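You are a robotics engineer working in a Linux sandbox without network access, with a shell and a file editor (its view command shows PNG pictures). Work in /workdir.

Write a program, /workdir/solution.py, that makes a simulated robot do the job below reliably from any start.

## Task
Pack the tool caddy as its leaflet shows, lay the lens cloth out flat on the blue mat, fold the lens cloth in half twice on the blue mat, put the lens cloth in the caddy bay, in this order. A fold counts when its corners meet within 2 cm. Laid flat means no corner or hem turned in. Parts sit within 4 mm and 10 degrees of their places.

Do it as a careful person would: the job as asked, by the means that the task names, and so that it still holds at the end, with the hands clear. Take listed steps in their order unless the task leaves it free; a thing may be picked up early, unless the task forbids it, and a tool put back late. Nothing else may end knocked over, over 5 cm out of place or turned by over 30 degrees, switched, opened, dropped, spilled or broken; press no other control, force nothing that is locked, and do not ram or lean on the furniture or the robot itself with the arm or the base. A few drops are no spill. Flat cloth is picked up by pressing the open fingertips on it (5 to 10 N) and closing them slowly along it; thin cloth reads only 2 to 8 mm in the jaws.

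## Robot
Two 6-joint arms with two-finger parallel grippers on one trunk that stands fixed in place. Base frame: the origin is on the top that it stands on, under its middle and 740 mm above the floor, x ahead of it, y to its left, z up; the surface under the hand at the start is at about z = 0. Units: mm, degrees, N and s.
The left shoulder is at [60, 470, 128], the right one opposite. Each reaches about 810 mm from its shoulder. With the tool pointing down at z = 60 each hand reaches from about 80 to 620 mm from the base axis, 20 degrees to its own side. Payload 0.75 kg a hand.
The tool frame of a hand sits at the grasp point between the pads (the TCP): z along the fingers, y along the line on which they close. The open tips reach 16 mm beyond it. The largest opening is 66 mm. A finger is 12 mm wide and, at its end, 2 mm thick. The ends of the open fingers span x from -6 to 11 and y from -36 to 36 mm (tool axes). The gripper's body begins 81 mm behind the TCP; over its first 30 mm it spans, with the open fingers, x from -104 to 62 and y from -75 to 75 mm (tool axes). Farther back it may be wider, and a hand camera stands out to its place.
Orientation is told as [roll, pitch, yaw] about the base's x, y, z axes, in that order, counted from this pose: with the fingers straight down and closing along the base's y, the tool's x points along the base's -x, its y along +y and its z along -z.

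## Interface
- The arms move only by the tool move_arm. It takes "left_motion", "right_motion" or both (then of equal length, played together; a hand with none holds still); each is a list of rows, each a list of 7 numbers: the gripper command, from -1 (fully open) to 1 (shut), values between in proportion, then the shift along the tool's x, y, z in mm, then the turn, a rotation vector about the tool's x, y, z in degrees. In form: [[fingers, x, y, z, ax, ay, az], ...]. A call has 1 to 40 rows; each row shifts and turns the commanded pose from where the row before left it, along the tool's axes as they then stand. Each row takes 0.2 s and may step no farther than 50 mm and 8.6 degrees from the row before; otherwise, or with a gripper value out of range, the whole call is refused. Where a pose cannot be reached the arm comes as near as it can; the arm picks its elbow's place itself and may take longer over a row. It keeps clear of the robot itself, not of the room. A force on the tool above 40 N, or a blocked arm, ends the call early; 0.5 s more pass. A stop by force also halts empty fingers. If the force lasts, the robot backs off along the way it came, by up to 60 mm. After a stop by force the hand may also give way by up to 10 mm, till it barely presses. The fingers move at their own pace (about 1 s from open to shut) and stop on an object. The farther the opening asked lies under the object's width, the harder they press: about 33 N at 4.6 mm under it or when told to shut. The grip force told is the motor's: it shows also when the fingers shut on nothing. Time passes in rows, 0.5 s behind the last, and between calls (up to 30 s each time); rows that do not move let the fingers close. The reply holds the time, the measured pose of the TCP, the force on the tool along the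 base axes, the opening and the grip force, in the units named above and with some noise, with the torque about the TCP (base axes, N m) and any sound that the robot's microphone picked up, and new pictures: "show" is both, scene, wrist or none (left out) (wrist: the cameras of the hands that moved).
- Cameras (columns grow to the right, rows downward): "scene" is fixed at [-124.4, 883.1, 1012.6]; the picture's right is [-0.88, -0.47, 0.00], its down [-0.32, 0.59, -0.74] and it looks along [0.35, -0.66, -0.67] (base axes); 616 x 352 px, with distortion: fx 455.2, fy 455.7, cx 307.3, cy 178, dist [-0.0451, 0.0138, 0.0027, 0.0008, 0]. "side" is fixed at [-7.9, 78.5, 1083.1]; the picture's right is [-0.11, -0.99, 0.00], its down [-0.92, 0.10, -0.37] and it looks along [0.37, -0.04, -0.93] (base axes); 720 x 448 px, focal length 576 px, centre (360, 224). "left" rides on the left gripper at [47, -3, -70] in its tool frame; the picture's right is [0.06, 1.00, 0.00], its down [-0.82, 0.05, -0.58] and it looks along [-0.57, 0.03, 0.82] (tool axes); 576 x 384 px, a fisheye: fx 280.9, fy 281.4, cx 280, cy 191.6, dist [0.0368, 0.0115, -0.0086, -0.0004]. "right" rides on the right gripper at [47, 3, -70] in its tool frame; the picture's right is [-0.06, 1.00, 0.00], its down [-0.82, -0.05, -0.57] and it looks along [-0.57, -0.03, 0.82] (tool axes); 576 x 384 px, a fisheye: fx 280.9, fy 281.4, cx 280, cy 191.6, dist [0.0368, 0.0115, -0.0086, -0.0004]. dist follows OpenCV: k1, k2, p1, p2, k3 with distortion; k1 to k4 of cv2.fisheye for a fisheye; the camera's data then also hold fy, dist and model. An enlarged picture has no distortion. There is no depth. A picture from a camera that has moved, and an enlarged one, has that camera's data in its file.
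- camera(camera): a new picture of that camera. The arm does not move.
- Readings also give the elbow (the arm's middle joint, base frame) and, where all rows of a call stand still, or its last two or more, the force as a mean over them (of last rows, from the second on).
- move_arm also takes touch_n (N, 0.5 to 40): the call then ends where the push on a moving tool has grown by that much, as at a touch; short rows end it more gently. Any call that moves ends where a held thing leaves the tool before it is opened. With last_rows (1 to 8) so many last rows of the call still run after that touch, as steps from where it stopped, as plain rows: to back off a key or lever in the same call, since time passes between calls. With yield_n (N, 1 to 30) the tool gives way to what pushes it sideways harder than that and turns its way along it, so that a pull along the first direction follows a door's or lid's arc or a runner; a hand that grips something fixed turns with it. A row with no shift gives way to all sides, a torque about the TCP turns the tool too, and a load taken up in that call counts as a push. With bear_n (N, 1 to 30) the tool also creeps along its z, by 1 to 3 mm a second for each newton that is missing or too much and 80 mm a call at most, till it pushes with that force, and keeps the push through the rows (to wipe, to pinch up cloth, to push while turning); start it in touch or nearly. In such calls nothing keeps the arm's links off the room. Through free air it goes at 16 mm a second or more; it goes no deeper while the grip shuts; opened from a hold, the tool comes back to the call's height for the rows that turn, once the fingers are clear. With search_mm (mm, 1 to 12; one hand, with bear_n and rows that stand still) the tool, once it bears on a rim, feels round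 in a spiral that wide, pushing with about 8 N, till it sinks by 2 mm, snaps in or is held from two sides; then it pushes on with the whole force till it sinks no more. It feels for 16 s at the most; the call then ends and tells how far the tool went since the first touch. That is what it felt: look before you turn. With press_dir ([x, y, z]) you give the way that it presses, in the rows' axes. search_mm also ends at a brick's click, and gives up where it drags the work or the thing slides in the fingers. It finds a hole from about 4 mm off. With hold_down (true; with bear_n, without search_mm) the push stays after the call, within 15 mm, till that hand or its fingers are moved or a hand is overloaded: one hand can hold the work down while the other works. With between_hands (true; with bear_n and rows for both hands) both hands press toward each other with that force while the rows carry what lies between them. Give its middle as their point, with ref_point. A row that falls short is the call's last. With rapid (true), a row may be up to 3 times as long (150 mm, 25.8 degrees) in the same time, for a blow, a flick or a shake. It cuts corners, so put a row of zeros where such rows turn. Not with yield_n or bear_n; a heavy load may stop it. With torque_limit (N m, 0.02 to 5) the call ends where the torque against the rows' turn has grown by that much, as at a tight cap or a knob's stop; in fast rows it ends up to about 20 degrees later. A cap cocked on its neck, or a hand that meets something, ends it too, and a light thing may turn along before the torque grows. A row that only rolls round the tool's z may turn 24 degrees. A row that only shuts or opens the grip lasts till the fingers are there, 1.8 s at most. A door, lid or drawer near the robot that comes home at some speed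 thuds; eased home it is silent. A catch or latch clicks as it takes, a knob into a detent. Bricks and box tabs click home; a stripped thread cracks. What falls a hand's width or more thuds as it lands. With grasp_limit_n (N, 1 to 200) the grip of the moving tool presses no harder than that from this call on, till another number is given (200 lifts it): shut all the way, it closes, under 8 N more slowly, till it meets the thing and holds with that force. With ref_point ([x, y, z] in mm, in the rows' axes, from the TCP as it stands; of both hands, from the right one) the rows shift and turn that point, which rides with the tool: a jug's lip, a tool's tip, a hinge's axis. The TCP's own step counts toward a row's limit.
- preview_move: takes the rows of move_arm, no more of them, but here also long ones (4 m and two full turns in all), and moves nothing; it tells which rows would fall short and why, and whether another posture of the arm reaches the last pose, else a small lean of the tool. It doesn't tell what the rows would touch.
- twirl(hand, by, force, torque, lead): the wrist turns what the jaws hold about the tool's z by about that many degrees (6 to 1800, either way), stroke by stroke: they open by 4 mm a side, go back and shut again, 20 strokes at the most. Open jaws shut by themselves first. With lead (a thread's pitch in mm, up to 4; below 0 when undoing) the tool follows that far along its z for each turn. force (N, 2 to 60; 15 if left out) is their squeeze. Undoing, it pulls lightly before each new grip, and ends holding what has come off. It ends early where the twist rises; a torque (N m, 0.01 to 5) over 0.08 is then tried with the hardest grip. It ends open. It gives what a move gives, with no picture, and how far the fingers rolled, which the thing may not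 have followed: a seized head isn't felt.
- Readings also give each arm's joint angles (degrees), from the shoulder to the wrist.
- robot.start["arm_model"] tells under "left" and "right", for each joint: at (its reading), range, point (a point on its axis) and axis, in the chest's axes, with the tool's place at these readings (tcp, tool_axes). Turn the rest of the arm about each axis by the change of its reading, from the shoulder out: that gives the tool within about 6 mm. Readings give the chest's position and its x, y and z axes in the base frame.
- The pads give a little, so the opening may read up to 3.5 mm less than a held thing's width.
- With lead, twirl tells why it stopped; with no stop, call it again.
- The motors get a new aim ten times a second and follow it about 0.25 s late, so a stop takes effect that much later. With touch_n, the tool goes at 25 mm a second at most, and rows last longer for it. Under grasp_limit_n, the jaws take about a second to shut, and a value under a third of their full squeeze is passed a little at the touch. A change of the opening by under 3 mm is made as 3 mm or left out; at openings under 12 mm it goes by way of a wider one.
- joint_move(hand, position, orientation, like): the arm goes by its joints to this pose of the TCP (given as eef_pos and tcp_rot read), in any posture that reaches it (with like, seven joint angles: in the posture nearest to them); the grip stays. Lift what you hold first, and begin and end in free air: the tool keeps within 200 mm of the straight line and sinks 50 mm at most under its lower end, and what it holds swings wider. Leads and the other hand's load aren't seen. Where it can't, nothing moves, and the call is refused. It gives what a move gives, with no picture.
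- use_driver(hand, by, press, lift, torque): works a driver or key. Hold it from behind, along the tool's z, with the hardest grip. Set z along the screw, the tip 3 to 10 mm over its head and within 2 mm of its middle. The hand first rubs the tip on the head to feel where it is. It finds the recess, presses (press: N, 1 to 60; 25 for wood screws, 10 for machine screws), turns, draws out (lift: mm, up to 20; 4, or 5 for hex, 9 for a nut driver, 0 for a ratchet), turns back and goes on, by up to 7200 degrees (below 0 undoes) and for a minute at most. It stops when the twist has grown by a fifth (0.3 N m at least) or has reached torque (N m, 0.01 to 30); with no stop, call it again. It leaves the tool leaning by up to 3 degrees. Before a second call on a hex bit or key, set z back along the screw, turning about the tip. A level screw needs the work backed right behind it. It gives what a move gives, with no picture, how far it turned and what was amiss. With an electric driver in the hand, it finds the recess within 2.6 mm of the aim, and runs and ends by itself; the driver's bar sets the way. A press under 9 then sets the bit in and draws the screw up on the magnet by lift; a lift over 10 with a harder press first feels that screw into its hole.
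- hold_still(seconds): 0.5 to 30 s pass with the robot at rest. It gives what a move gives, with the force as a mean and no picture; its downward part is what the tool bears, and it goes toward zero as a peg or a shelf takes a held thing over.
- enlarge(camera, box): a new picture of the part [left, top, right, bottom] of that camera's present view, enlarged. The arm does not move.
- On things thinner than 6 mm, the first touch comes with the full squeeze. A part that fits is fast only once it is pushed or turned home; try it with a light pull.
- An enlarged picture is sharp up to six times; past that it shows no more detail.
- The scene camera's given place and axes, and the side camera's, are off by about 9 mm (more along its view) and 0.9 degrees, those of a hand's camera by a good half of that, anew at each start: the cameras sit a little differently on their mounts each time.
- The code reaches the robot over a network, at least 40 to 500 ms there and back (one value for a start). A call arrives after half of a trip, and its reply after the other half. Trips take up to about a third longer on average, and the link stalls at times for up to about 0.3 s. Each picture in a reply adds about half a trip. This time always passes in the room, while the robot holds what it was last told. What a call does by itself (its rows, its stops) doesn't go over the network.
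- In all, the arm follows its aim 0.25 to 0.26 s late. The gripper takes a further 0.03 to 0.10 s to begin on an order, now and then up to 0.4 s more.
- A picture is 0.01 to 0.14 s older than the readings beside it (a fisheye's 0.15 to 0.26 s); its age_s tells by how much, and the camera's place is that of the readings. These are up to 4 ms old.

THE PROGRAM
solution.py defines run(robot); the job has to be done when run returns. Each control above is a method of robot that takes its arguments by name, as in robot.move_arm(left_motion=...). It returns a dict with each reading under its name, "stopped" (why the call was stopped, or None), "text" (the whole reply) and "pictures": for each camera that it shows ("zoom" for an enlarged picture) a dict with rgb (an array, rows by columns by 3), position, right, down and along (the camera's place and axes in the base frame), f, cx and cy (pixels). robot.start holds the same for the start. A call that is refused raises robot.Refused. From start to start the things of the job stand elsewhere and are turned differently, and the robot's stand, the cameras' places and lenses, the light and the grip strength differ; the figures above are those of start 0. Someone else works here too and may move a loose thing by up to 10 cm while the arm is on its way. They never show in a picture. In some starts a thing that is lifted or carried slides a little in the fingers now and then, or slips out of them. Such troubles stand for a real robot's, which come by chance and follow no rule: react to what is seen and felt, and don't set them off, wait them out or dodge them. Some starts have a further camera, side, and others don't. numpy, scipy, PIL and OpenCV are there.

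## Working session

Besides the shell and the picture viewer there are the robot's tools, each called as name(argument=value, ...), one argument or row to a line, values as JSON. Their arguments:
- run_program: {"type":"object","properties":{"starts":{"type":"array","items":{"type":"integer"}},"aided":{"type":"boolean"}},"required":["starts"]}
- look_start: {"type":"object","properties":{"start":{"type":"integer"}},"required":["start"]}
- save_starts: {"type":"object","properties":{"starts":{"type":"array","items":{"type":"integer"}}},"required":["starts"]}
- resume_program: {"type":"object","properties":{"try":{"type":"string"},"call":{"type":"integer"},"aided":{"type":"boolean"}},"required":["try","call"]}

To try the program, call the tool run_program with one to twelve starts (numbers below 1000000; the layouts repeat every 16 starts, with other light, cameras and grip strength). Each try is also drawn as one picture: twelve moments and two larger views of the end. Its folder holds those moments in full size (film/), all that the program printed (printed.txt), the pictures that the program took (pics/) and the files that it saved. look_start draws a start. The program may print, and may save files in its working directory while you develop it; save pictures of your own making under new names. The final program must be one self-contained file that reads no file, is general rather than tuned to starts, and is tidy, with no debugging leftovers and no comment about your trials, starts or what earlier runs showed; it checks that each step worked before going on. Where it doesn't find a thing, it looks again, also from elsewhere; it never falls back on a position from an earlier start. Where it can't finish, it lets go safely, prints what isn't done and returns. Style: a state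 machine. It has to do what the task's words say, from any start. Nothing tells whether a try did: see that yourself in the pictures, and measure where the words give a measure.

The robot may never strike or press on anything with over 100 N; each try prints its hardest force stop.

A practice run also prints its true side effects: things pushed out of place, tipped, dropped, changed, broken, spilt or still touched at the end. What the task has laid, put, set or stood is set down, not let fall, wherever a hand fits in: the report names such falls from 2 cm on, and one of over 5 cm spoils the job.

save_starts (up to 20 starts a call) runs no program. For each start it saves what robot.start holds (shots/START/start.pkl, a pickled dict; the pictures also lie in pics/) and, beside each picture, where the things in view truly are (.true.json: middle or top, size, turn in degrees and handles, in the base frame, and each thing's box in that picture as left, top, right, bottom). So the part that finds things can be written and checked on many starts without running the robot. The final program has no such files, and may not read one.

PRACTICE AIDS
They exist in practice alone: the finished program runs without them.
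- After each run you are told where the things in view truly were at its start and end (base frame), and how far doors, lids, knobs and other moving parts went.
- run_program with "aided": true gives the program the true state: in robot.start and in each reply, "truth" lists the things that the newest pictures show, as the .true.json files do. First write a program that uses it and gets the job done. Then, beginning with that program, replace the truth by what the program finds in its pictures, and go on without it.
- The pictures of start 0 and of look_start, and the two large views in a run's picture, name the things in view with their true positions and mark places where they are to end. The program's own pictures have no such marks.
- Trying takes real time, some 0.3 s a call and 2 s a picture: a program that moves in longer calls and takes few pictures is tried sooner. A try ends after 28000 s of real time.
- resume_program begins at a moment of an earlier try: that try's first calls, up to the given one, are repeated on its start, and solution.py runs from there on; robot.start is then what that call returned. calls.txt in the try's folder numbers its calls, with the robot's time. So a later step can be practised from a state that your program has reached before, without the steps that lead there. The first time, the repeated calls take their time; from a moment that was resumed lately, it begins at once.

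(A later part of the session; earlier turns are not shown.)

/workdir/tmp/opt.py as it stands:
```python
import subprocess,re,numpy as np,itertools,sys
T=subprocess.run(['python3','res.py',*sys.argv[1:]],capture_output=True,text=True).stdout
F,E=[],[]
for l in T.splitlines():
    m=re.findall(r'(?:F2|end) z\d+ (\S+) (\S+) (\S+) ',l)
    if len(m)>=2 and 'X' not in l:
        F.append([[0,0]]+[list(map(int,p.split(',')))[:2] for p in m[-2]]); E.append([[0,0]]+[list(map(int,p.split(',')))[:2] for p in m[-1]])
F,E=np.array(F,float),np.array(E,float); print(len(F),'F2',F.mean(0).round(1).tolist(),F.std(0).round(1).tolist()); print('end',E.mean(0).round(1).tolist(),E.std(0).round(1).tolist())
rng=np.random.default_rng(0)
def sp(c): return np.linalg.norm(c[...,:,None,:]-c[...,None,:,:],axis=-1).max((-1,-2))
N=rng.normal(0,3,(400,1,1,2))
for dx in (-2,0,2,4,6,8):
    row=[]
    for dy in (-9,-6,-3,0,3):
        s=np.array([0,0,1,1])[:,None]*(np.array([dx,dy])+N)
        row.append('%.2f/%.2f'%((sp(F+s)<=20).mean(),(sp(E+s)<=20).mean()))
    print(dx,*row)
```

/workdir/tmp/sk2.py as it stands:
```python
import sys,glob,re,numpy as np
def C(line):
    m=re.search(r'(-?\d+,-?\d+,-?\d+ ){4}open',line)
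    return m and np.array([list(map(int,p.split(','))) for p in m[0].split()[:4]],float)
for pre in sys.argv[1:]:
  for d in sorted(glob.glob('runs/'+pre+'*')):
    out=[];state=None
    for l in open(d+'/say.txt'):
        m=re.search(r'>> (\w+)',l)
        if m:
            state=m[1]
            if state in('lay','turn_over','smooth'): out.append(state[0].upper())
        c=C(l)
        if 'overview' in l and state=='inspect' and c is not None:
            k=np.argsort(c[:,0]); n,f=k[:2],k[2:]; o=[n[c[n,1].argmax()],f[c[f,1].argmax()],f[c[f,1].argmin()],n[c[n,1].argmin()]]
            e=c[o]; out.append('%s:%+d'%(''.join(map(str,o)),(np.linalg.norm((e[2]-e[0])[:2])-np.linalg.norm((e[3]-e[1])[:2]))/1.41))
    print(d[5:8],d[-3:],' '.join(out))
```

run_program(
  starts=[141,142,143,144,145,146,147,148,149,150,151,152],
  aided=true,
)

```text
start 141: the program ran to its end; ended at 1073 s after 344 calls; force stops 0; side effects: none; picture: runs/056_start141/film.png
truly, at the start (base frame, mm): solder pump middle [306.0, -391.0, 11.0], turned -167.0 degrees; tip pack middle [590.0, -460.0, 17.0], turned 45.0 degrees; pocket multimeter middle [135.0, -301.0, 15.0], turned -106.0 degrees; meter battery middle [492.0, -474.0, 24.0], turned -98.0 degrees; meter battery middle [478.0, -556.0, 24.0], turned 100.0 degrees; flux bottle middle [468.0, -330.0, 39.0], turned -45.0 degrees; solder spool middle [303.0, -312.0, 15.0], turned -129.0 degrees; tip cleaner middle [470.0, -399.0, 14.0], turned -158.0 degrees; wire spool middle [542.0, -550.0, 17.0], turned 160.0 degrees; wire spool middle [397.0, -316.0, 17.0], turned 171.0 degrees; lens cloth middle [301.0, -526.0, 11.0], its own corners [[181.0, -471.0, 1.0], [185.0, -584.0, 1.0], [426.0, -559.0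, 1.0], [417.0, -483.0, 1.0]], 42% lying open; blue mat top [370.0, 140.0, 2.0], turned -90.0 degrees; caddy bay top [482.0, -140.0, 7.0], turned -90.0 degrees; brown mailer right back ear middle [402.0, 501.0, 2.0], turned to 0.0 degrees (shut 90.0, open 0.0); brown mailer right wall top middle [320.0, 460.0, 2.0], turned to 0.0 degrees (shut 90.0, open 0.0); brown mailer right outer wall middle [320.0, 492.0, 2.0], turned to -0.0 degrees (shut 90.0, open 0.0)
truly, at the end (base frame, mm): solder pump middle [238.0, -116.0, 23.0], turned -90.0 degrees; tip pack middle [239.0, -217.0, 29.0], turned 90.0 degrees; pocket multimeter middle [294.0, -89.0, 27.0], turned -90.0 degrees; meter battery middle [294.0, -151.0, 36.0], turned -90.0 degrees; meter battery middle [295.0, -182.0, 36.0], turned 89.0 degrees; flux bottle middle [294.0, -219.0, 51.0], turned -15.0 degrees; solder spool middle [362.0, -65.0, 27.0], turned -119.0 degrees; tip cleaner middle [361.0, -119.0, 26.0], turned -148.0 degrees; wire spool middle [361.0, -170.0, 29.0], turned -130.0 degrees; wire spool middle [362.0, -217.0, 29.0], turned -163.0 degrees; lens cloth middle [482.0, -122.0, 17.0], its own corners [[513.0, -56.0, 8.0], [528.0, -72.0, 15.0], [523.0, -51.0, 12.0], [514.0, -53.0, 10.0]], 24% lying open; blue mat top [370.0, 140.0, 2.0], turned -90.0 degrees; caddy bay top [482.0, -140.0, 7.0], turned -90.0 degrees; brown mailer right inner wall middle [320.0, 428.0, 2.0], turned to 0.0 degrees (shut 90.0, open 0.0); brown mailer right wall top middle [320.0, 460.0, 2.0], turned to 0.0 degrees (shut 90.0, open 0.0); brown mailer right outer wall middle [320.0, 492.0, 2.0], turned to -0.0 degrees (shut 90.0, open 0.0)
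truly, parts that move: brown mailer right back ear turns from 90 (shut) to 0 (open) degrees: 0 at the start, 0 to 0 on the way, 0 at the end; brown mailer right wall top turns from 90 (shut) to 0 (open) degrees: 0 at the start, 0 to 0 on the way, 0 at the end; brown mailer right outer wall turns from 90 (shut) to 0 (open) degrees: -0 at the start, -0 to -0 on the way, -0 at the end; brown mailer right inner wall turns from 90 (shut) to 0 (open) degrees: 0 at the start, 0 to 0 on the way, 0 at the end
{'black spool': 3, 'fold once': 2} 1073

start 142: the program ran to its end; ended at 1033 s after 336 calls; force stops 0; side effects: none; picture: runs/056_start142/film.png
truly, at the start (base frame, mm): solder pump middle [496.0, -361.0, 11.0], turned -86.0 degrees; tip pack middle [363.0, -299.0, 17.0], turned 78.0 degrees; pocket multimeter middle [131.0, -189.0, 15.0], turned -59.0 degrees; meter battery middle [634.0, -432.0, 24.0], turned -82.0 degrees; meter battery middle [579.0, -488.0, 24.0], turned -126.0 degrees; flux bottle middle [416.0, -305.0, 39.0], turned 49.0 degrees; solder spool middle [164.0, -296.0, 15.0], turned -92.0 degrees; tip cleaner middle [393.0, -405.0, 14.0], turned -141.0 degrees; wire spool middle [554.0, -356.0, 17.0], turned -2.0 degrees; wire spool middle [642.0, -568.0, 17.0], turned 12.0 degrees; lens cloth middle [302.0, -527.0, 11.0], its own corners [[187.0, -462.0, 1.0], [182.0, -575.0, 1.0], [423.0, -572.0, 1.0], [421.0, -494.0, 1.0]], 42% lying open; blue mat top [370.0, 140.0, 2.0], turned -90.0 degrees; caddy bay top [482.0, -140.0, 7.0], turned -90.0 degrees; brown mailer right back ear middle [401.0, 502.0, 2.0], turned to 0.0 degrees (shut 90.0, open 0.0); brown mailer right wall top middle [320.0, 460.0,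 2.0], turned to 0.0 degrees (shut 90.0, open 0.0); brown mailer right outer wall middle [320.0, 493.0, 2.0], turned to -0.0 degrees (shut 90.0, open 0.0)
truly, at the end (base frame, mm): solder pump middle [239.0, -119.0, 24.0], turned -90.0 degrees; tip pack middle [240.0, -216.0, 29.0], turned 90.0 degrees; pocket multimeter middle [294.0, -88.0, 27.0], turned -90.0 degrees; meter battery middle [294.0, -149.0, 36.0], turned -90.0 degrees; meter battery middle [295.0, -180.0, 36.0], turned -90.0 degrees; flux bottle middle [293.0, -219.0, 51.0], turned 78.0 degrees; solder spool middle [361.0, -66.0, 27.0], turned -103.0 degrees; tip cleaner middle [361.0, -118.0, 26.0], turned -111.0 degrees; wire spool middle [361.0, -168.0, 29.0], turned 67.0 degrees; wire spool middle [362.0, -216.0, 29.0], turned 62.0 degrees; lens cloth middle [484.0, -144.0, 13.0], its own corners [[544.0, -94.0, 8.0], [550.0, -90.0, 17.0], [548.0, -87.0, 18.0], [536.0, -98.0, 9.0]], 26% lying open; blue mat top [370.0, 140.0, 2.0], turned -90.0 degrees; caddy bay top [482.0, -140.0, 7.0], turned -90.0 degrees; brown mailer right inner wall middle [320.0, 428.0, 2.0], turned to 0.0 degrees (shut 90.0, open 0.0); brown mailer right wall top middle [320.0, 460.0, 2.0], turned to 0.0 degrees (shut 90.0, open 0.0); brown mailer right outer wall middle [320.0, 493.0, 2.0], turned to -0.0 degrees (shut 90.0, open 0.0)
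truly, parts that move: brown mailer right back ear turns from 90 (shut) to 0 (open) degrees: 0 at the start, 0 to 0 on the way, 0 at the end; brown mailer right wall top turns from 90 (shut) to 0 (open) degrees: 0 at the start, 0 to 0 on the way, 0 at the end; brown mailer right outer wall turns from 90 (shut) to 0 (open) degrees: -0 at the start, -0 to -0 on the way, -0 at the end; brown mailer right inner wall turns from 90 (shut) to 0 (open) degrees: 0 at the start, 0 to 0 on the way, 0 at the end
{} 1033

start 143: the program ran to its end; ended at 932 s after 304 calls; force stops 1, the hardest at 40 N; side effects: none; picture: runs/056_start143/film.png
truly, at the start (base frame, mm): solder pump middle [483.0, -425.0, 11.0], turned 87.0 degrees; tip pack middle [420.0, -367.0, 17.0], turned -88.0 degrees; pocket multimeter middle [269.0, -393.0, 15.0], turned 170.0 degrees; meter battery middle [558.0, -426.0, 24.0], turned 104.0 degrees; meter battery middle [578.0, -537.0, 24.0], turned 144.0 degrees; flux bottle middle [309.0, -314.0, 39.0], turned 110.0 degrees; solder spool middle [180.0, -410.0, 15.0], turned -86.0 degrees; tip cleaner middle [43.0, -196.0, 14.0], turned -36.0 degrees; wire spool middle [431.0, -304.0, 17.0], turned -90.0 degrees; wire spool middle [355.0, -380.0, 17.0], turned -19.0 degrees; lens cloth middle [325.0, -490.0, 11.0], its own corners [[203.0, -441.0, 1.0], [212.0, -554.0, 1.0], [451.0, -521.0, 1.0], [439.0, -444.0, 1.0]], 42% lying open; blue mat top [370.0, 140.0, 2.0], turned -90.0 degrees; caddy bay top [482.0, -140.0, 7.0], turned -90.0 degrees; brown mailer right back ear middle [402.0, 501.0, 2.0], turned to 0.0 degrees (shut 90.0, open 0.0); brown mailer right wall top middle [320.0, 460.0, 2.0], turned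 to 0.0 degrees (shut 90.0, open 0.0); brown mailer right outer wall middle [320.0, 492.0, 2.0], turned to -0.0 degrees (shut 90.0, open 0.0)
truly, at the end (base frame, mm): solder pump middle [238.0, -118.0, 23.0], turned -90.0 degrees; tip pack middle [240.0, -218.0, 29.0], turned -90.0 degrees; pocket multimeter middle [293.0, -89.0, 27.0], turned -90.0 degrees; meter battery middle [294.0, -182.0, 36.0], turned 90.0 degrees; meter battery middle [294.0, -150.0, 36.0], turned -90.0 degrees; flux bottle middle [294.0, -220.0, 51.0], turned 119.0 degrees; solder spool middle [361.0, -66.0, 27.0], turned -60.0 degrees; tip cleaner middle [362.0, -119.0, 26.0], turned -86.0 degrees; wire spool middle [361.0, -170.0, 29.0], turned -80.0 degrees; wire spool middle [362.0, -217.0, 29.0], turned 11.0 degrees; lens cloth middle [480.0, -141.0, 12.0], its own corners [[540.0, -80.0, 8.0], [516.0, -88.0, 32.0], [527.0, -76.0, 21.0], [526.0, -91.0, 17.0]], 26% lying open; blue mat top [370.0, 140.0, 2.0], turned -90.0 degrees; caddy bay top [482.0, -140.0, 7.0], turned -90.0 degrees; brown mailer right inner wall middle [320.0, 428.0, 2.0], turned to 0.0 degrees (shut 90.0, open 0.0); brown mailer right wall top middle [320.0, 460.0, 2.0], turned to 0.0 degrees (shut 90.0, open 0.0); brown mailer right outer wall middle [320.0, 492.0, 2.0], turned to -0.0 degrees (shut 90.0, open 0.0)
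truly, parts that move: brown mailer right back ear turns from 90 (shut) to 0 (open) degrees: 0 at the start, 0 to 0 on the way, 0 at the end; brown mailer right wall top turns from 90 (shut) to 0 (open) degrees: 0 at the start, 0 to 0 on the way, 0 at the end; brown mailer right outer wall turns from 90 (shut) to 0 (open) degrees: -0 at the start, -0 to -0 on the way, -0 at the end; brown mailer right inner wall turns from 90 (shut) to 0 (open) degrees: 0 at the start, 0 to 0 on the way, 0 at the end
{} 931

start 144: the program ran to its end; ended at 1238 s after 384 calls; force stops 0; side effects: none; picture: runs/056_start144/film.png
truly, at the start (base frame, mm): solder pump middle [511.0, -397.0, 11.0], turned 91.0 degrees; tip pack middle [489.0, -264.0, 17.0], turned 170.0 degrees; pocket multimeter middle [224.0, -276.0, 15.0], turned -86.0 degrees; meter battery middle [436.0, -285.0, 24.0], turned -5.0 degrees; meter battery middle [322.0, -268.0, 24.0], turned 44.0 degrees; flux bottle middle [621.0, -468.0, 39.0], turned 178.0 degrees; solder spool middle [91.0, -232.0, 15.0], turned -4.0 degrees; tip cleaner middle [152.0, -346.0, 14.0], turned 83.0 degrees; wire spool middle [394.0, -521.0, 17.0], turned -64.0 degrees; wire spool middle [547.0, -254.0, 17.0], turned -142.0 degrees; lens cloth middle [325.0, -440.0, 11.0], its own corners [[203.0, -391.0, 1.0], [212.0, -504.0, 1.0], [451.0, -471.0, 1.0], [439.0, -394.0, 1.0]], 42% lying open; blue mat top [370.0, 190.0, 2.0], turned -90.0 degrees; caddy bay top [482.0, -90.0, 7.0], turned -90.0 degrees; diode box middle [380.0, 395.0, 11.0], turned -86.0 degrees; brown mailer right inner wall middle [320.0, 478.0, 2.0], turned to 0.0 degrees (shut 90.0, open 0.0); brown mailer right back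 ear middle [402.0, 551.0, 2.0], turned to 0.0 degrees (shut 90.0, open 0.0)
truly, at the end (base frame, mm): solder pump middle [240.0, -67.0, 23.0], turned -90.0 degrees; tip pack middle [239.0, -167.0, 29.0], turned 90.0 degrees; pocket multimeter middle [295.0, -37.0, 27.0], turned -90.0 degrees; meter battery middle [293.0, -132.0, 36.0], turned 90.0 degrees; meter battery middle [294.0, -99.0, 36.0], turned 90.0 degrees; flux bottle middle [294.0, -170.0, 51.0], turned -132.0 degrees; solder spool middle [363.0, -15.0, 27.0], turned -35.0 degrees; tip cleaner middle [363.0, -68.0, 26.0], turned 73.0 degrees; wire spool middle [361.0, -119.0, 29.0], turned -14.0 degrees; wire spool middle [361.0, -168.0, 29.0], turned -146.0 degrees; lens cloth middle [470.0, -79.0, 12.0], its own corners [[521.0, -4.0, 13.0], [520.0, -28.0, 8.0], [511.0, -20.0, 8.0], [513.0, -1.0, 15.0]], 29% lying open; blue mat top [370.0, 190.0, 2.0], turned -90.0 degrees; caddy bay top [482.0, -90.0, 7.0], turned -90.0 degrees; relay box middle [270.0, 395.0, 11.0], turned -90.0 degrees; brown mailer right inner wall middle [320.0, 478.0, 2.0], turned to 0.0 degrees (shut 90.0, open 0.0); diode box middle [380.0, 395.0, 11.0], turned -86.0 degrees
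truly, parts that move: brown mailer right inner wall turns from 90 (shut) to 0 (open) degrees: 0 at the start, 0 to 0 on the way, 0 at the end; brown mailer right back ear turns from 90 (shut) to 0 (open) degrees: 0 at the start, 0 to 0 on the way, 0 at the end
{'survey': 2, 'tip pack': 2, 'turn over': 2, 'fold once': 2} 1237

start 145: the program ran to its end; ended at 1176 s after 362 calls; force stops 0; side effects: none; picture: runs/056_start145/film.png
truly, at the start (base frame, mm): solder pump middle [423.0, -408.0, 11.0], turned -97.0 degrees; tip pack middle [538.0, -457.0, 17.0], turned 162.0 degrees; pocket multimeter middle [241.0, -380.0, 15.0], turned -46.0 degrees; meter battery middle [639.0, -443.0, 24.0], turned -21.0 degrees; meter battery middle [576.0, -504.0, 24.0], turned -34.0 degrees; flux bottle middle [545.0, -392.0, 39.0], turned -72.0 degrees; solder spool middle [342.0, -369.0, 15.0], turned 3.0 degrees; tip cleaner middle [347.0, -437.0, 14.0], turned 28.0 degrees; wire spool middle [484.0, -616.0, 17.0], turned 62.0 degrees; wire spool middle [668.0, -600.0, 17.0], turned -53.0 degrees; lens cloth middle [302.0, -583.0, 9.0], its own corners [[179.0, -535.0, 1.0], [191.0, -646.0, 1.0], [429.0, -610.0, 1.0], [415.0, -529.0, 1.0]], 42% lying open; blue mat top [370.0, 90.0, 2.0], turned -90.0 degrees; caddy bay top [482.0, -190.0, 7.0], turned -90.0 degrees; brown mailer right back ear middle [402.0, 451.0, 2.0], turned to 0.0 degrees (shut 90.0, open 0.0); brown mailer right outer wall middle [320.0, 442.0, 2.0], turned to -0.0 degrees (shut 90.0, open 0.0); brown mailer right lid wing middle [485.0, 462.0, 2.0], turned to 0.0 degrees (shut 90.0, open 0.0)
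truly, at the end (base frame, mm): solder pump middle [238.0, -169.0, 24.0], turned -90.0 degrees; tip pack middle [238.0, -268.0, 29.0], turned -90.0 degrees; pocket multimeter middle [295.0, -137.0, 27.0], turned -90.0 degrees; meter battery middle [294.0, -201.0, 36.0], turned 90.0 degrees; meter battery middle [295.0, -231.0, 36.0], turned 88.0 degrees; flux bottle middle [295.0, -268.0, 51.0], turned -23.0 degrees; solder spool middle [362.0, -116.0, 27.0], turned 33.0 degrees; tip cleaner middle [362.0, -169.0, 26.0], turned 57.0 degrees; wire spool middle [362.0, -219.0, 29.0], turned 132.0 degrees; wire spool middle [361.0, -268.0, 29.0], turned -2.0 degrees; lens cloth middle [482.0, -194.0, 13.0], its own corners [[555.0, -161.0, 10.0], [536.0, -148.0, 23.0], [541.0, -141.0, 23.0], [547.0, -153.0, 8.0]], 28% lying open; blue mat top [370.0, 90.0, 2.0], turned -90.0 degrees; caddy bay top [482.0, -190.0, 7.0], turned -90.0 degrees; brown mailer right outer wall middle [320.0, 442.0, 2.0], turned to -0.0 degrees (shut 90.0, open 0.0); brown mailer right wall top middle [320.0, 410.0, 2.0], turned to 0.0 degrees (shut 90.0, open 0.0); brown mailer right inner wall middle [320.0, 378.0, 2.0], turned to 0.0 degrees (shut 90.0, open 0.0)
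truly, parts that move: brown mailer right back ear turns from 90 (shut) to 0 (open) degrees: 0 at the start, 0 to 0 on the way, 0 at the end; brown mailer right outer wall turns from 90 (shut) to 0 (open) degrees: -0 at the start, -0 to -0 on the way, -0 at the end; brown mailer right lid wing turns from 90 (shut) to 0 (open) degrees: 0 at the start, 0 to 0 on the way, 0 at the end; brown mailer right wall top turns from 90 (shut) to 0 (open) degrees: 0 at the start, 0 to 0 on the way, 0 at the end; brown mailer right inner wall turns from 90 (shut) to 0 (open) degrees: 0 at the start, 0 to 0 on the way, 0 at the end
{'lift': 2} 1175

start 146: the program ran to its end; ended at 942 s after 327 calls; force stops 0; side effects: none; picture: runs/056_start146/film.png
truly, at the start (base frame, mm): solder pump middle [672.0, -514.0, 11.0], turned -151.0 degrees; tip pack middle [537.0, -615.0, 17.0], turned -52.0 degrees; pocket multimeter middle [335.0, -388.0, 15.0], turned -175.0 degrees; meter battery middle [278.0, -461.0, 24.0], turned -153.0 degrees; meter battery middle [532.0, -348.0, 24.0], turned -49.0 degrees; flux bottle middle [455.0, -382.0, 39.0], turned 19.0 degrees; solder spool middle [510.0, -482.0, 15.0], turned 141.0 degrees; tip cleaner middle [68.0, -244.0, 14.0], turned 169.0 degrees; wire spool middle [421.0, -461.0, 17.0], turned 30.0 degrees; wire spool middle [499.0, -559.0, 17.0], turned -15.0 degrees; lens cloth middle [309.0, -583.0, 11.0], its own corners [[191.0, -524.0, 1.0], [191.0, -637.0, 1.0], [432.0, -622.0, 1.0], [426.0, -541.0, 1.0]], 42% lying open; blue mat top [370.0, 90.0, 2.0], turned -90.0 degrees; caddy bay top [482.0, -190.0, 7.0], turned -90.0 degrees; tool caddy middle [392.0, -190.0, 14.0], turned -90.0 degrees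; relay box middle [270.0, 295.0, 11.0], turned -90.0 degrees; diode box middle [380.0, 295.0, 11.0], turned -86.0 degrees
truly, at the end (base frame, mm): solder pump middle [238.0, -166.0, 23.0], turned -90.0 degrees; tip pack middle [238.0, -268.0, 29.0], turned -90.0 degrees; pocket multimeter middle [294.0, -139.0, 27.0], turned -90.0 degrees; meter battery middle [293.0, -232.0, 36.0], turned -90.0 degrees; meter battery middle [294.0, -201.0, 36.0], turned -90.0 degrees; flux bottle middle [294.0, -269.0, 51.0], turned 49.0 degrees; solder spool middle [362.0, -116.0, 27.0], turned -169.0 degrees; tip cleaner middle [361.0, -170.0, 26.0], turned 118.0 degrees; wire spool middle [362.0, -219.0, 29.0], turned 79.0 degrees; wire spool middle [361.0, -268.0, 29.0], turned 35.0 degrees; lens cloth middle [484.0, -188.0, 12.0], its own corners [[550.0, -139.0, 9.0], [538.0, -135.0, 20.0], [552.0, -133.0, 13.0], [541.0, -136.0, 15.0]], 27% lying open; blue mat top [370.0, 90.0, 2.0], turned -90.0 degrees; caddy bay top [482.0, -190.0, 7.0], turned -90.0 degrees; brown mailer right outer wall middle [320.0, 442.0, 2.0], turned to -0.0 degrees (shut 90.0, open 0.0); brown mailer right wall top middle [320.0, 410.0, 2.0], turned to 0.0 degrees (shut 90.0, open 0.0); brown mailer right inner wall middle [320.0, 378.0, 2.0], turned to 0.0 degrees (shut 90.0, open 0.0)
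truly, parts that move: brown mailer right outer wall turns from 90 (shut) to 0 (open) degrees: -0 at the start, -0 to -0 on the way, -0 at the end; brown mailer right wall top turns from 90 (shut) to 0 (open) degrees: 0 at the start, 0 to 0 on the way, 0 at the end; brown mailer right inner wall turns from 90 (shut) to 0 (open) degrees: 0 at the start, 0 to 0 on the way, 0 at the end; brown mailer right front ear turns from 90 (shut) to 0 (open) degrees: -0 at the start, -0 to -0 on the way, -0 at the end
{} 941

start 147: the program ran to its end; ended at 1038 s after 302 calls; force stops 0; side effects: none; picture: runs/056_start147/film.png
truly, at the start (base frame, mm): solder pump middle [458.0, -351.0, 11.0], turned -91.0 degrees; tip pack middle [428.0, -565.0, 17.0], turned 172.0 degrees; pocket multimeter middle [121.0, -300.0, 15.0], turned -65.0 degrees; meter battery middle [501.0, -455.0, 24.0], turned 43.0 degrees; meter battery middle [531.0, -319.0, 24.0], turned -20.0 degrees; flux bottle middle [398.0, -382.0, 39.0], turned 126.0 degrees; solder spool middle [323.0, -344.0, 15.0], turned 113.0 degrees; tip cleaner middle [507.0, -389.0, 14.0], turned 89.0 degrees; wire spool middle [353.0, -282.0, 17.0], turned -88.0 degrees; wire spool middle [652.0, -392.0, 17.0], turned 71.0 degrees; lens cloth middle [330.0, -523.0, 12.0], its own corners [[204.0, -484.0, 1.0], [224.0, -597.0, 1.0], [458.0, -540.0, 1.0], [439.0, -465.0, 1.0]], 42% lying open; blue mat top [370.0, 140.0, 2.0], turned -90.0 degrees; caddy bay top [482.0, -140.0, 7.0], turned -90.0 degrees; brown mailer right back ear middle [401.0, 502.0, 2.0], turned to 0.0 degrees (shut 90.0, open 0.0); brown mailer right wall top middle [320.0, 460.0, 2.0], turned to 0.0 degrees (shut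 90.0, open 0.0); brown mailer right outer wall middle [320.0, 493.0, 2.0], turned to -0.0 degrees (shut 90.0, open 0.0)
truly, at the end (base frame, mm): solder pump middle [239.0, -116.0, 23.0], turned -90.0 degrees; tip pack middle [240.0, -216.0, 29.0], turned -89.0 degrees; pocket multimeter middle [294.0, -87.0, 27.0], turned -90.0 degrees; meter battery middle [293.0, -181.0, 36.0], turned 90.0 degrees; meter battery middle [294.0, -149.0, 36.0], turned 90.0 degrees; flux bottle middle [294.0, -218.0, 51.0], turned 160.0 degrees; solder spool middle [362.0, -65.0, 27.0], turned 144.0 degrees; tip cleaner middle [362.0, -120.0, 26.0], turned -140.0 degrees; wire spool middle [363.0, -169.0, 29.0], turned -57.0 degrees; wire spool middle [363.0, -217.0, 29.0], turned 101.0 degrees; lens cloth middle [466.0, -137.0, 12.0], its own corners [[515.0, -67.0, 11.0], [513.0, -85.0, 19.0], [508.0, -65.0, 15.0], [499.0, -55.0, 8.0]], 28% lying open; blue mat top [370.0, 140.0, 2.0], turned -90.0 degrees; caddy bay top [482.0, -140.0, 7.0], turned -90.0 degrees; brown mailer right inner wall middle [320.0, 428.0, 2.0], turned to 0.0 degrees (shut 90.0, open 0.0); brown mailer right wall top middle [320.0, 460.0, 2.0], turned to 0.0 degrees (shut 90.0, open 0.0); brown mailer right outer wall middle [320.0, 493.0, 2.0], turned to -0.0 degrees (shut 90.0, open 0.0)
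truly, parts that move: brown mailer right back ear turns from 90 (shut) to 0 (open) degrees: 0 at the start, 0 to 0 on the way, 0 at the end; brown mailer right wall top turns from 90 (shut) to 0 (open) degrees: 0 at the start, 0 to 0 on the way, 0 at the end; brown mailer right outer wall turns from 90 (shut) to 0 (open) degrees: -0 at the start, -0 to -0 on the way, -0 at the end; brown mailer right inner wall turns from 90 (shut) to 0 (open) degrees: 0 at the start, 0 to 0 on the way, 0 at the end
{} 1038

start 148: the program ran to its end; ended at 1296 s after 382 calls; force stops 0; side effects: none; picture: runs/056_start148/film.png
truly, at the start (base frame, mm): solder pump middle [493.0, -337.0, 11.0], turned -108.0 degrees; tip pack middle [680.0, -432.0, 17.0], turned -110.0 degrees; pocket multimeter middle [138.0, -254.0, 15.0], turned 172.0 degrees; meter battery middle [424.0, -335.0, 24.0], turned 77.0 degrees; meter battery middle [663.0, -506.0, 24.0], turned 47.0 degrees; flux bottle middle [621.0, -559.0, 39.0], turned -159.0 degrees; solder spool middle [341.0, -307.0, 15.0], turned -98.0 degrees; tip cleaner middle [235.0, -310.0, 14.0], turned 118.0 degrees; wire spool middle [517.0, -540.0, 17.0], turned -167.0 degrees; wire spool middle [473.0, -475.0, 17.0], turned -99.0 degrees; lens cloth middle [300.0, -533.0, 11.0], its own corners [[177.0, -484.0, 1.0], [188.0, -598.0, 1.0], [426.0, -560.0, 1.0], [413.0, -481.0, 1.0]], 42% lying open; blue mat top [370.0, 140.0, 2.0], turned -90.0 degrees; caddy bay top [482.0, -140.0, 7.0], turned -90.0 degrees; brown mailer right back ear middle [402.0, 501.0, 2.0], turned to 0.0 degrees (shut 90.0, open 0.0); brown mailer right wall top middle [320.0, 460.0, 2.0], turned to 0.0 degrees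 (shut 90.0, open 0.0); brown mailer right outer wall middle [320.0, 492.0, 2.0], turned to -0.0 degrees (shut 90.0, open 0.0)
truly, at the end (base frame, mm): solder pump middle [239.0, -116.0, 23.0], turned -90.0 degrees; tip pack middle [239.0, -218.0, 29.0], turned -90.0 degrees; pocket multimeter middle [293.0, -89.0, 27.0], turned -90.0 degrees; meter battery middle [293.0, -182.0, 36.0], turned 90.0 degrees; meter battery middle [294.0, -149.0, 36.0], turned 91.0 degrees; flux bottle middle [295.0, -219.0, 51.0], turned -109.0 degrees; solder spool middle [362.0, -65.0, 27.0], turned -68.0 degrees; tip cleaner middle [362.0, -119.0, 26.0], turned 128.0 degrees; wire spool middle [362.0, -168.0, 29.0], turned -97.0 degrees; wire spool middle [362.0, -216.0, 29.0], turned -49.0 degrees; lens cloth middle [467.0, -129.0, 12.0], its own corners [[523.0, -64.0, 8.0], [512.0, -90.0, 21.0], [507.0, -65.0, 13.0], [511.0, -51.0, 16.0]], 29% lying open; blue mat top [370.0, 140.0, 2.0], turned -90.0 degrees; caddy bay top [482.0, -140.0, 7.0], turned -90.0 degrees; brown mailer right inner wall middle [320.0, 428.0, 2.0], turned to 0.0 degrees (shut 90.0, open 0.0); brown mailer right wall top middle [320.0, 460.0, 2.0], turned to 0.0 degrees (shut 90.0, open 0.0); brown mailer right outer wall middle [320.0, 492.0, 2.0], turned to -0.0 degrees (shut 90.0, open 0.0)
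truly, parts that move: brown mailer right back ear turns from 90 (shut) to 0 (open) degrees: 0 at the start, 0 to 0 on the way, 0 at the end; brown mailer right wall top turns from 90 (shut) to 0 (open) degrees: 0 at the start, 0 to 0 on the way, 0 at the end; brown mailer right outer wall turns from 90 (shut) to 0 (open) degrees: -0 at the start, -0 to -0 on the way, -0 at the end; brown mailer right inner wall turns from 90 (shut) to 0 (open) degrees: 0 at the start, 0 to 0 on the way, 0 at the end
{'square up': 2} 1296

start 149: the program ran to its end; ended at 1202 s after 390 calls; force stops 2, the hardest at 42 N; side effects: none; picture: runs/056_start149/film.png
truly, at the start (base frame, mm): solder pump middle [439.0, -313.0, 11.0], turned -93.0 degrees; tip pack middle [446.0, -495.0, 17.0], turned -10.0 degrees; pocket multimeter middle [310.0, -254.0, 15.0], turned -165.0 degrees; meter battery middle [184.0, -344.0, 24.0], turned -108.0 degrees; meter battery middle [538.0, -531.0, 24.0], turned 104.0 degrees; flux bottle middle [673.0, -387.0, 39.0], turned -160.0 degrees; solder spool middle [126.0, -315.0, 15.0], turned 118.0 degrees; tip cleaner middle [507.0, -291.0, 14.0], turned -162.0 degrees; wire spool middle [527.0, -421.0, 17.0], turned -87.0 degrees; wire spool middle [576.0, -388.0, 17.0], turned 83.0 degrees; lens cloth middle [298.0, -471.0, 12.0], its own corners [[179.0, -413.0, 1.0], [181.0, -527.0, 1.0], [422.0, -507.0, 1.0], [414.0, -428.0, 1.0]], 42% lying open; blue mat top [370.0, 190.0, 2.0], turned -90.0 degrees; caddy bay top [482.0, -90.0, 7.0], turned -90.0 degrees; diode box middle [380.0, 395.0, 11.0], turned -86.0 degrees; brown mailer right inner wall middle [320.0, 478.0, 2.0], turned to 0.0 degrees (shut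 90.0, open 0.0); brown mailer right back ear middle [402.0, 551.0, 2.0], turned to 0.0 degrees (shut 90.0, open 0.0)
truly, at the end (base frame, mm): solder pump middle [238.0, -68.0, 23.0], turned -89.0 degrees; tip pack middle [238.0, -167.0, 29.0], turned 90.0 degrees; pocket multimeter middle [294.0, -38.0, 27.0], turned -90.0 degrees; meter battery middle [293.0, -132.0, 36.0], turned -90.0 degrees; meter battery middle [294.0, -101.0, 36.0], turned -90.0 degrees; flux bottle middle [293.0, -169.0, 51.0], turned -110.0 degrees; solder spool middle [362.0, -16.0, 27.0], turned 109.0 degrees; tip cleaner middle [362.0, -69.0, 26.0], turned -130.0 degrees; wire spool middle [361.0, -120.0, 29.0], turned -36.0 degrees; wire spool middle [363.0, -166.0, 29.0], turned 134.0 degrees; lens cloth middle [468.0, -84.0, 12.0], its own corners [[516.0, -24.0, 10.0], [522.0, -33.0, 19.0], [517.0, -12.0, 16.0], [514.0, -19.0, 9.0]], 27% lying open; blue mat top [370.0, 190.0, 2.0], turned -90.0 degrees; caddy bay top [482.0, -90.0, 7.0], turned -90.0 degrees; relay box middle [270.0, 395.0, 11.0], turned -90.0 degrees; diode box middle [380.0, 395.0, 11.0], turned -86.0 degrees; brown mailer right inner wall middle [320.0, 478.0, 2.0], turned to 0.0 degrees (shut 90.0, open 0.0)
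truly, parts that move: brown mailer right inner wall turns from 90 (shut) to 0 (open) degrees: 0 at the start, 0 to 0 on the way, 0 at the end; brown mailer right back ear turns from 90 (shut) to 0 (open) degrees: 0 at the start, 0 to 0 on the way, 0 at the end
{'turn over': 2, 'square up': 2} 1201

start 150: the program ran to its end; ended at 1167 s after 350 calls; force stops 0; side effects: none; picture: runs/056_start150/film.png
truly, at the start (base frame, mm): solder pump middle [428.0, -392.0, 11.0], turned 4.0 degrees; tip pack middle [570.0, -544.0, 17.0], turned -81.0 degrees; pocket multimeter middle [74.0, -260.0, 15.0], turned -152.0 degrees; meter battery middle [547.0, -495.0, 24.0], turned -94.0 degrees; meter battery middle [462.0, -331.0, 24.0], turned 77.0 degrees; flux bottle middle [492.0, -504.0, 39.0], turned -119.0 degrees; solder spool middle [250.0, -359.0, 15.0], turned 111.0 degrees; tip cleaner middle [644.0, -441.0, 14.0], turned 8.0 degrees; wire spool middle [361.0, -333.0, 17.0], turned -117.0 degrees; wire spool middle [706.0, -495.0, 17.0], turned 53.0 degrees; lens cloth middle [325.0, -540.0, 11.0], its own corners [[203.0, -491.0, 1.0], [212.0, -604.0, 1.0], [451.0, -571.0, 1.0], [439.0, -494.0, 1.0]], 42% lying open; blue mat top [370.0, 90.0, 2.0], turned -90.0 degrees; caddy bay top [482.0, -190.0, 7.0], turned -90.0 degrees; brown mailer right back ear middle [402.0, 451.0, 2.0], turned to 0.0 degrees (shut 90.0, open 0.0); brown mailer right outer wall middle [320.0, 442.0, 2.0], turned to -0.0 degrees (shut 90.0, open 0.0); brown mailer right lid wing middle [485.0, 462.0, 2.0], turned to 0.0 degrees (shut 90.0, open 0.0)
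truly, at the end (base frame, mm): solder pump middle [239.0, -168.0, 23.0], turned -91.0 degrees; tip pack middle [240.0, -266.0, 29.0], turned -90.0 degrees; pocket multimeter middle [294.0, -138.0, 27.0], turned -90.0 degrees; meter battery middle [294.0, -201.0, 36.0], turned -90.0 degrees; meter battery middle [294.0, -232.0, 36.0], turned 89.0 degrees; flux bottle middle [294.0, -268.0, 51.0], turned -49.0 degrees; solder spool middle [363.0, -114.0, 27.0], turned 141.0 degrees; tip cleaner middle [362.0, -168.0, 26.0], turned 59.0 degrees; wire spool middle [361.0, -220.0, 29.0], turned -106.0 degrees; wire spool middle [362.0, -267.0, 29.0], turned 85.0 degrees; lens cloth middle [482.0, -186.0, 12.0], its own corners [[544.0, -139.0, 9.0], [544.0, -134.0, 23.0], [543.0, -129.0, 21.0], [539.0, -138.0, 10.0]], 28% lying open; blue mat top [370.0, 90.0, 2.0], turned -90.0 degrees; caddy bay top [482.0, -190.0, 7.0], turned -90.0 degrees; brown mailer right outer wall middle [320.0, 442.0, 2.0], turned to -0.0 degrees (shut 90.0, open 0.0); brown mailer right wall top middle [320.0, 410.0, 2.0], turned to 0.0 degrees (shut 90.0, open 0.0); brown mailer right inner wall middle [320.0, 378.0, 2.0], turned to 0.0 degrees (shut 90.0, open 0.0)
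truly, parts that move: brown mailer right back ear turns from 90 (shut) to 0 (open) degrees: 0 at the start, 0 to 0 on the way, 0 at the end; brown mailer right outer wall turns from 90 (shut) to 0 (open) degrees: -0 at the start, -0 to -0 on the way, -0 at the end; brown mailer right lid wing turns from 90 (shut) to 0 (open) degrees: 0 at the start, 0 to 0 on the way, 0 at the end; brown mailer back wall turns from 90 (shut) to 0 (open) degrees: -0 at the start, -0 to -0 on the way, -0 at the end; brown mailer right wall top turns from 90 (shut) to 0 (open) degrees: 0 at the start, 0 to 0 on the way, 0 at the end; brown mailer right inner wall turns from 90 (shut) to 0 (open) degrees: 0 at the start, 0 to 0 on the way, 0 at the end
{'lift': 3, 'free hem': 2, 'square up': 2} 1166

start 151: the program ran to its end; ended at 1365 s after 434 calls; force stops 0; side effects: none; picture: runs/056_start151/film.png
truly, at the start (base frame, mm): solder pump middle [439.0, -334.0, 11.0], turned 82.0 degrees; tip pack middle [306.0, -396.0, 17.0], turned 36.0 degrees; pocket multimeter middle [261.0, -314.0, 15.0], turned -94.0 degrees; meter battery middle [509.0, -326.0, 24.0], turned 45.0 degrees; meter battery middle [357.0, -298.0, 24.0], turned 82.0 degrees; flux bottle middle [641.0, -431.0, 39.0], turned 127.0 degrees; solder spool middle [94.0, -228.0, 15.0], turned 65.0 degrees; tip cleaner middle [370.0, -390.0, 14.0], turned 106.0 degrees; wire spool middle [550.0, -503.0, 17.0], turned -24.0 degrees; wire spool middle [115.0, -356.0, 17.0], turned 94.0 degrees; lens cloth middle [378.0, -514.0, 11.0], its own corners [[261.0, -452.0, 1.0], [260.0, -566.0, 1.0], [501.0, -552.0, 1.0], [495.0, -473.0, 1.0]], 42% lying open; blue mat top [370.0, 140.0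, 2.0], turned -90.0 degrees; caddy bay top [482.0, -140.0, 7.0], turned -90.0 degrees; tool caddy middle [392.0, -140.0, 14.0], turned -90.0 degrees; relay box middle [270.0, 345.0, 11.0], turned -90.0 degrees; diode box middle [380.0, 345.0, 11.0], turned -86.0 degrees
truly, at the end (base frame, mm): solder pump middle [239.0, -116.0, 23.0], turned -90.0 degrees; tip pack middle [238.0, -217.0, 29.0], turned 90.0 degrees; pocket multimeter middle [293.0, -89.0, 27.0], turned -90.0 degrees; meter battery middle [293.0, -150.0, 36.0], turned 90.0 degrees; meter battery middle [293.0, -182.0, 36.0], turned 90.0 degrees; flux bottle middle [294.0, -220.0, 51.0], turned 178.0 degrees; solder spool middle [362.0, -65.0, 27.0], turned 35.0 degrees; tip cleaner middle [362.0, -119.0, 26.0], turned 136.0 degrees; wire spool middle [361.0, -170.0, 29.0], turned 26.0 degrees; wire spool middle [362.0, -217.0, 29.0], turned 44.0 degrees; lens cloth middle [480.0, -132.0, 12.0], its own corners [[559.0, -117.0, 25.0], [533.0, -81.0, 12.0], [532.0, -79.0, 15.0], [531.0, -60.0, 8.0]], 29% lying open; blue mat top [370.0, 140.0, 2.0], turned -90.0 degrees; caddy bay top [482.0, -140.0, 7.0], turned -90.0 degrees; brown mailer right inner wall middle [320.0, 428.0, 2.0], turned to 0.0 degrees (shut 90.0, open 0.0); brown mailer right wall top middle [320.0, 460.0, 2.0], turned to 0.0 degrees (shut 90.0, open 0.0); brown mailer right outer wall middle [320.0, 492.0, 2.0], turned to -0.0 degrees (shut 90.0, open 0.0)
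truly, parts that move: brown mailer right inner wall turns from 90 (shut) to 0 (open) degrees: 0 at the start, 0 to 0 on the way, 0 at the end; brown mailer right wall top turns from 90 (shut) to 0 (open) degrees: 0 at the start, 0 to 0 on the way, 0 at the end; brown mailer right outer wall turns from 90 (shut) to 0 (open) degrees: -0 at the start, -0 to -0 on the way, -0 at the end
{'black spool': 3, 'turn over': 2} 1365

start 152: the program ran to its end; ended at 1224 s after 432 calls; force stops 0; side effects: none; picture: runs/056_start152/film.png
truly, at the start (base frame, mm): solder pump middle [470.0, -367.0, 11.0], turned 78.0 degrees; tip pack middle [584.0, -387.0, 17.0], turned -149.0 degrees; pocket multimeter middle [124.0, -284.0, 15.0], turned 83.0 degrees; meter battery middle [560.0, -307.0, 24.0], turned -111.0 degrees; meter battery middle [500.0, -496.0, 24.0], turned 76.0 degrees; flux bottle middle [313.0, -312.0, 39.0], turned 57.0 degrees; solder spool middle [238.0, -386.0, 15.0], turned 105.0 degrees; tip cleaner middle [534.0, -448.0, 14.0], turned 95.0 degrees; wire spool middle [319.0, -378.0, 17.0], turned -98.0 degrees; wire spool middle [373.0, -300.0, 17.0], turned -118.0 degrees; lens cloth middle [325.0, -490.0, 11.0], its own corners [[203.0, -441.0, 1.0], [212.0, -553.0, 1.0], [451.0, -521.0, 1.0], [439.0, -443.0, 1.0]], 42% lying open; blue mat top [370.0, 140.0, 2.0], turned -90.0 degrees; caddy bay top [482.0, -140.0, 7.0], turned -90.0 degrees; brown mailer right back ear middle [401.0, 502.0, 2.0], turned to 0.0 degrees (shut 90.0, open 0.0); brown mailer right wall top middle [320.0, 460.0, 2.0], turned to 0.0 degrees (shut 90.0, open 0.0); brown mailer right outer wall middle [320.0, 493.0, 2.0], turned to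 -0.0 degrees (shut 90.0, open 0.0)
truly, at the end (base frame, mm): solder pump middle [238.0, -118.0, 23.0], turned -90.0 degrees; tip pack middle [238.0, -219.0, 29.0], turned -90.0 degrees; pocket multimeter middle [293.0, -89.0, 27.0], turned -90.0 degrees; meter battery middle [294.0, -150.0, 36.0], turned -90.0 degrees; meter battery middle [295.0, -182.0, 36.0], turned 90.0 degrees; flux bottle middle [294.0, -219.0, 51.0], turned 67.0 degrees; solder spool middle [361.0, -66.0, 27.0], turned 135.0 degrees; tip cleaner middle [361.0, -119.0, 26.0], turned 146.0 degrees; wire spool middle [361.0, -170.0, 29.0], turned -27.0 degrees; wire spool middle [361.0, -218.0, 29.0], turned -88.0 degrees; lens cloth middle [470.0, -134.0, 13.0], its own corners [[519.0, -76.0, 8.0], [520.0, -78.0, 23.0], [524.0, -68.0, 22.0], [518.0, -68.0, 14.0]], 27% lying open; blue mat top [370.0, 140.0, 2.0], turned -90.0 degrees; caddy bay top [482.0, -140.0, 7.0], turned -90.0 degrees; brown mailer right inner wall middle [320.0, 428.0, 2.0], turned to 0.0 degrees (shut 90.0, open 0.0); brown mailer right wall top middle [320.0, 460.0, 2.0], turned to 0.0 degrees (shut 90.0, open 0.0); brown mailer right outer wall middle [320.0, 493.0, 2.0], turned to -0.0 degrees (shut 90.0, open 0.0)
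truly, parts that move: brown mailer right back ear turns from 90 (shut) to 0 (open) degrees: 0 at the start, 0 to 0 on the way, 0 at the end; brown mailer right wall top turns from 90 (shut) to 0 (open) degrees: 0 at the start, 0 to 0 on the way, 0 at the end; brown mailer right outer wall turns from 90 (shut) to 0 (open) degrees: -0 at the start, -0 to -0 on the way, -0 at the end; brown mailer right inner wall turns from 90 (shut) to 0 (open) degrees: 0 at the start, 0 to 0 on the way, 0 at the end
{'survey': 2, 'multimeter': 2, 'tip pack': 2} 1223
```

```bash
cd /workdir; cp -r src src_056
python3 res.py 056; python3 tmp/opt.py 056; python3 tmp/sk2.py 056 | cut -c1-100; grep -h "apart by" runs/056*/say.txt | cut -c1-100
```

```text
41 0.97 n13,19 | F1 10,6,7 8,-2,10 | F2 z6 -1,4,10 -2,8,12 -15,3,13 (15/16) | end z8 3,0,12 6,7,13 -15,14,15 (22/23) | n13,0 | end z8 3,1,10 5,10,12 -16,15,15 (23/24)
42 0.98 F1 -4,-6,0 -2,0,10 | F2 z4 1,-9,4 6,3,10 8,1,13 (13/15) | end z8 -4,-8,9 7,4,18 4,6,17 (16/18)
43 0.99 F1 5,-8,10 2,6,10 | F2 z3 -6,-11,12 7,-4,14 1,-18,25 (18/28) | end z8 -11,-14,17 4,-13,21 -8,-24,32 (25/34)
44 0.96 n16,24 | F1 0,-4,1 -12,0,3 | F2 z3 8,-7,3 25,1,10 23,3,11 (25/25) | end z8 8,-9,8 27,-6,15 24,2,13 (27/28)
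45 1.00 n-29,-35 | n-4,58 | F1 -1,-4,1 -9,12,0 | F2 z5 3,-6,6 12,-5,18 0,-11,20 (13/18) | end z10 8,-8,8 20,-14,23 13,-19,23 (24/27)
46 0.99 F1 5,-7,16 -1,4,10 | F2 z3 6,-9,11 8,1,7 7,-7,16 (10/16) | end z9 3,-9,15 6,2,13 4,-12,20 (14/16)
47 0.97 F1 2,1,1 0,6,10 | F2 z6 9,-8,3 5,2,12 -12,-3,15 (21/24) | end z11 12,-16,8 2,-7,15 -18,-2,19 (33/34)
48 0.97 F1 -1,-4,10 -2,10,8 | F2 z3 17,-3,10 -2,-8,8 -13,-19,20 (34/35) | end z8 13,-12,16 -1,-16,13 -26,-11,21 (39/39)
49 0.99 n-10,84 | F1 5,8,0 -2,1,11 | F2 z4 1,2,6 4,7,13 -12,4,15 (16/16) | end z10 5,-2,9 12,1,16 -9,6,19 (21/21)
50 0.99 n-29,-34 | n-29,-35 | F1 8,-3,10 1,7,0 | F2 z3 1,-1,4 8,5,15 6,0,17 (9/15) | end z9 1,-5,10 10,-1,21 5,0,23 (10/15)
51 0.97 F1 0,-6,13 0,-8,14 | F2 z7 -2,-1,13 15,-1,14 -17,-5,26 (32/34) | end z12 2,-1,15 21,-2,8 -36,26,25 (63/65)
52 1.00 F1 -5,1,11 2,3,8 | F2 z3 9,1,9 8,8,18 -3,1,20 (13/18) | end z8 8,-1,14 8,5,22 -2,1,23 (10/16)
12 F2 [[0.0, 0.0], [4.2, -4.3], [8.5, 1.3], [-2.2, -3.3]] [[0.0, 0.0], [5.8, 4.3], [6.4, 4.9], [11.5, 9.0]]
end [[0.0, 0.0], [4.0, -7.0], [10.1, -3.1], [-5.4, -1.0]] [[0.0, 0.0], [6.4, 5.2], [8.1, 7.9], [16.2, 13.5]]
-2 0.43/0.27 0.50/0.31 0.54/0.33 0.57/0.34 0.57/0.35
0 0.45/0.27 0.51/0.31 0.55/0.33 0.58/0.33 0.57/0.32
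2 0.46/0.27 0.52/0.30 0.56/0.32 0.58/0.32 0.57/0.30
4 0.46/0.24 0.52/0.28 0.56/0.30 0.58/0.30 0.55/0.28
6 0.45/0.21 0.49/0.24 0.53/0.27 0.54/0.26 0.50/0.24
8 0.40/0.16 0.44/0.19 0.47/0.21 0.47/0.22 0.42/0.18
056 141 L 1032:-17 T 0123:+9 0123:+2 0123:+7 S 0123:+4
056 142 L 1032:-25 T 0123:+5 0123:+0
056 143 L 1032:-16 T 0123:+4
056 144 L 1032:-47 T 0123:-25 T 1032:-11 1032:-7 1032:-7
056 145 L 1032:-68 T 1032:-42 T 0123:+8 0123:+4
056 146 L 1032:-35 T 0123:+13 0123:+2
056 147 L 1032:-39 T 0123:+11 0123:+5
056 148 L 1032:-52 T 0123:+17 0123:+9 0123:+6
056 149 L 1032:-32 T 1032:+12 T 0123:+12 0123:+7 0123:+1
056 150 L 1032:-38 T 0123:+14 0123:+7 0123:+0
056 151 L 1032:-11 T 0123:+2 0123:-6 S 0123:+4 S 0123:+18 0123:+14 S 0123:+19 T 1032:-13 S 1032:-9
056 152 L 1032:-7 T 0123:+2 0123:-2
[243]     apart by 9.1 281.7 281.6 281.1 285.0 286.6 287.1 290.7 340.7
[261]     apart by 7.5 281.7 280.6 279.8 282.8 283.8 285.8 286.9 327.5
[300]     apart by 8.2 283.1 283.9 283.4 284.0 287.2 289.4 289.4 347.8
[290]     apart by 8.1 280.3 280.3 280.2 283.3 283.8 286.6 286.6 333.3
[255]     apart by 10.2 277.2 275.3 275.4 278.9 281.5 284.5 284.9 332.5
[229]     apart by 10.3 274.8 272.5 271.1 274.4 279.5 280.2 280.4 325.0
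[293]     apart by 12.9 315.1 266.9 268.0 267.4 268.0 271.8 280.3 328.1
[308]     apart by 8.5 278.1 275.9 276.0 277.2 283.0 283.4 283.5 327.4
[303]     apart by 12.5 268.3 266.5 267.1 266.5 273.0 276.8 279.5 316.3
[317]     apart by 8.8 273.9 273.2 272.3 272.1 276.4 277.9 282.2 321.4
[265]     apart by 14.0 263.4 262.9 263.1 263.0 269.9 272.8 278.7 325.9
[280]     apart by 9.3 273.4 273.6 273.5 276.1 280.2 280.4 282.4 326.4
[270]     apart by 12.1 272.9 275.0 275.3 282.5 283.4 285.2 288.8 331.7
[305]     apart by 8.2 278.9 279.2 279.2 283.1 283.3 284.2 287.2 321.4
[361]     apart by 7.8 282.9 282.9 282.5 281.6 284.4 284.6 289.4 335.1
```

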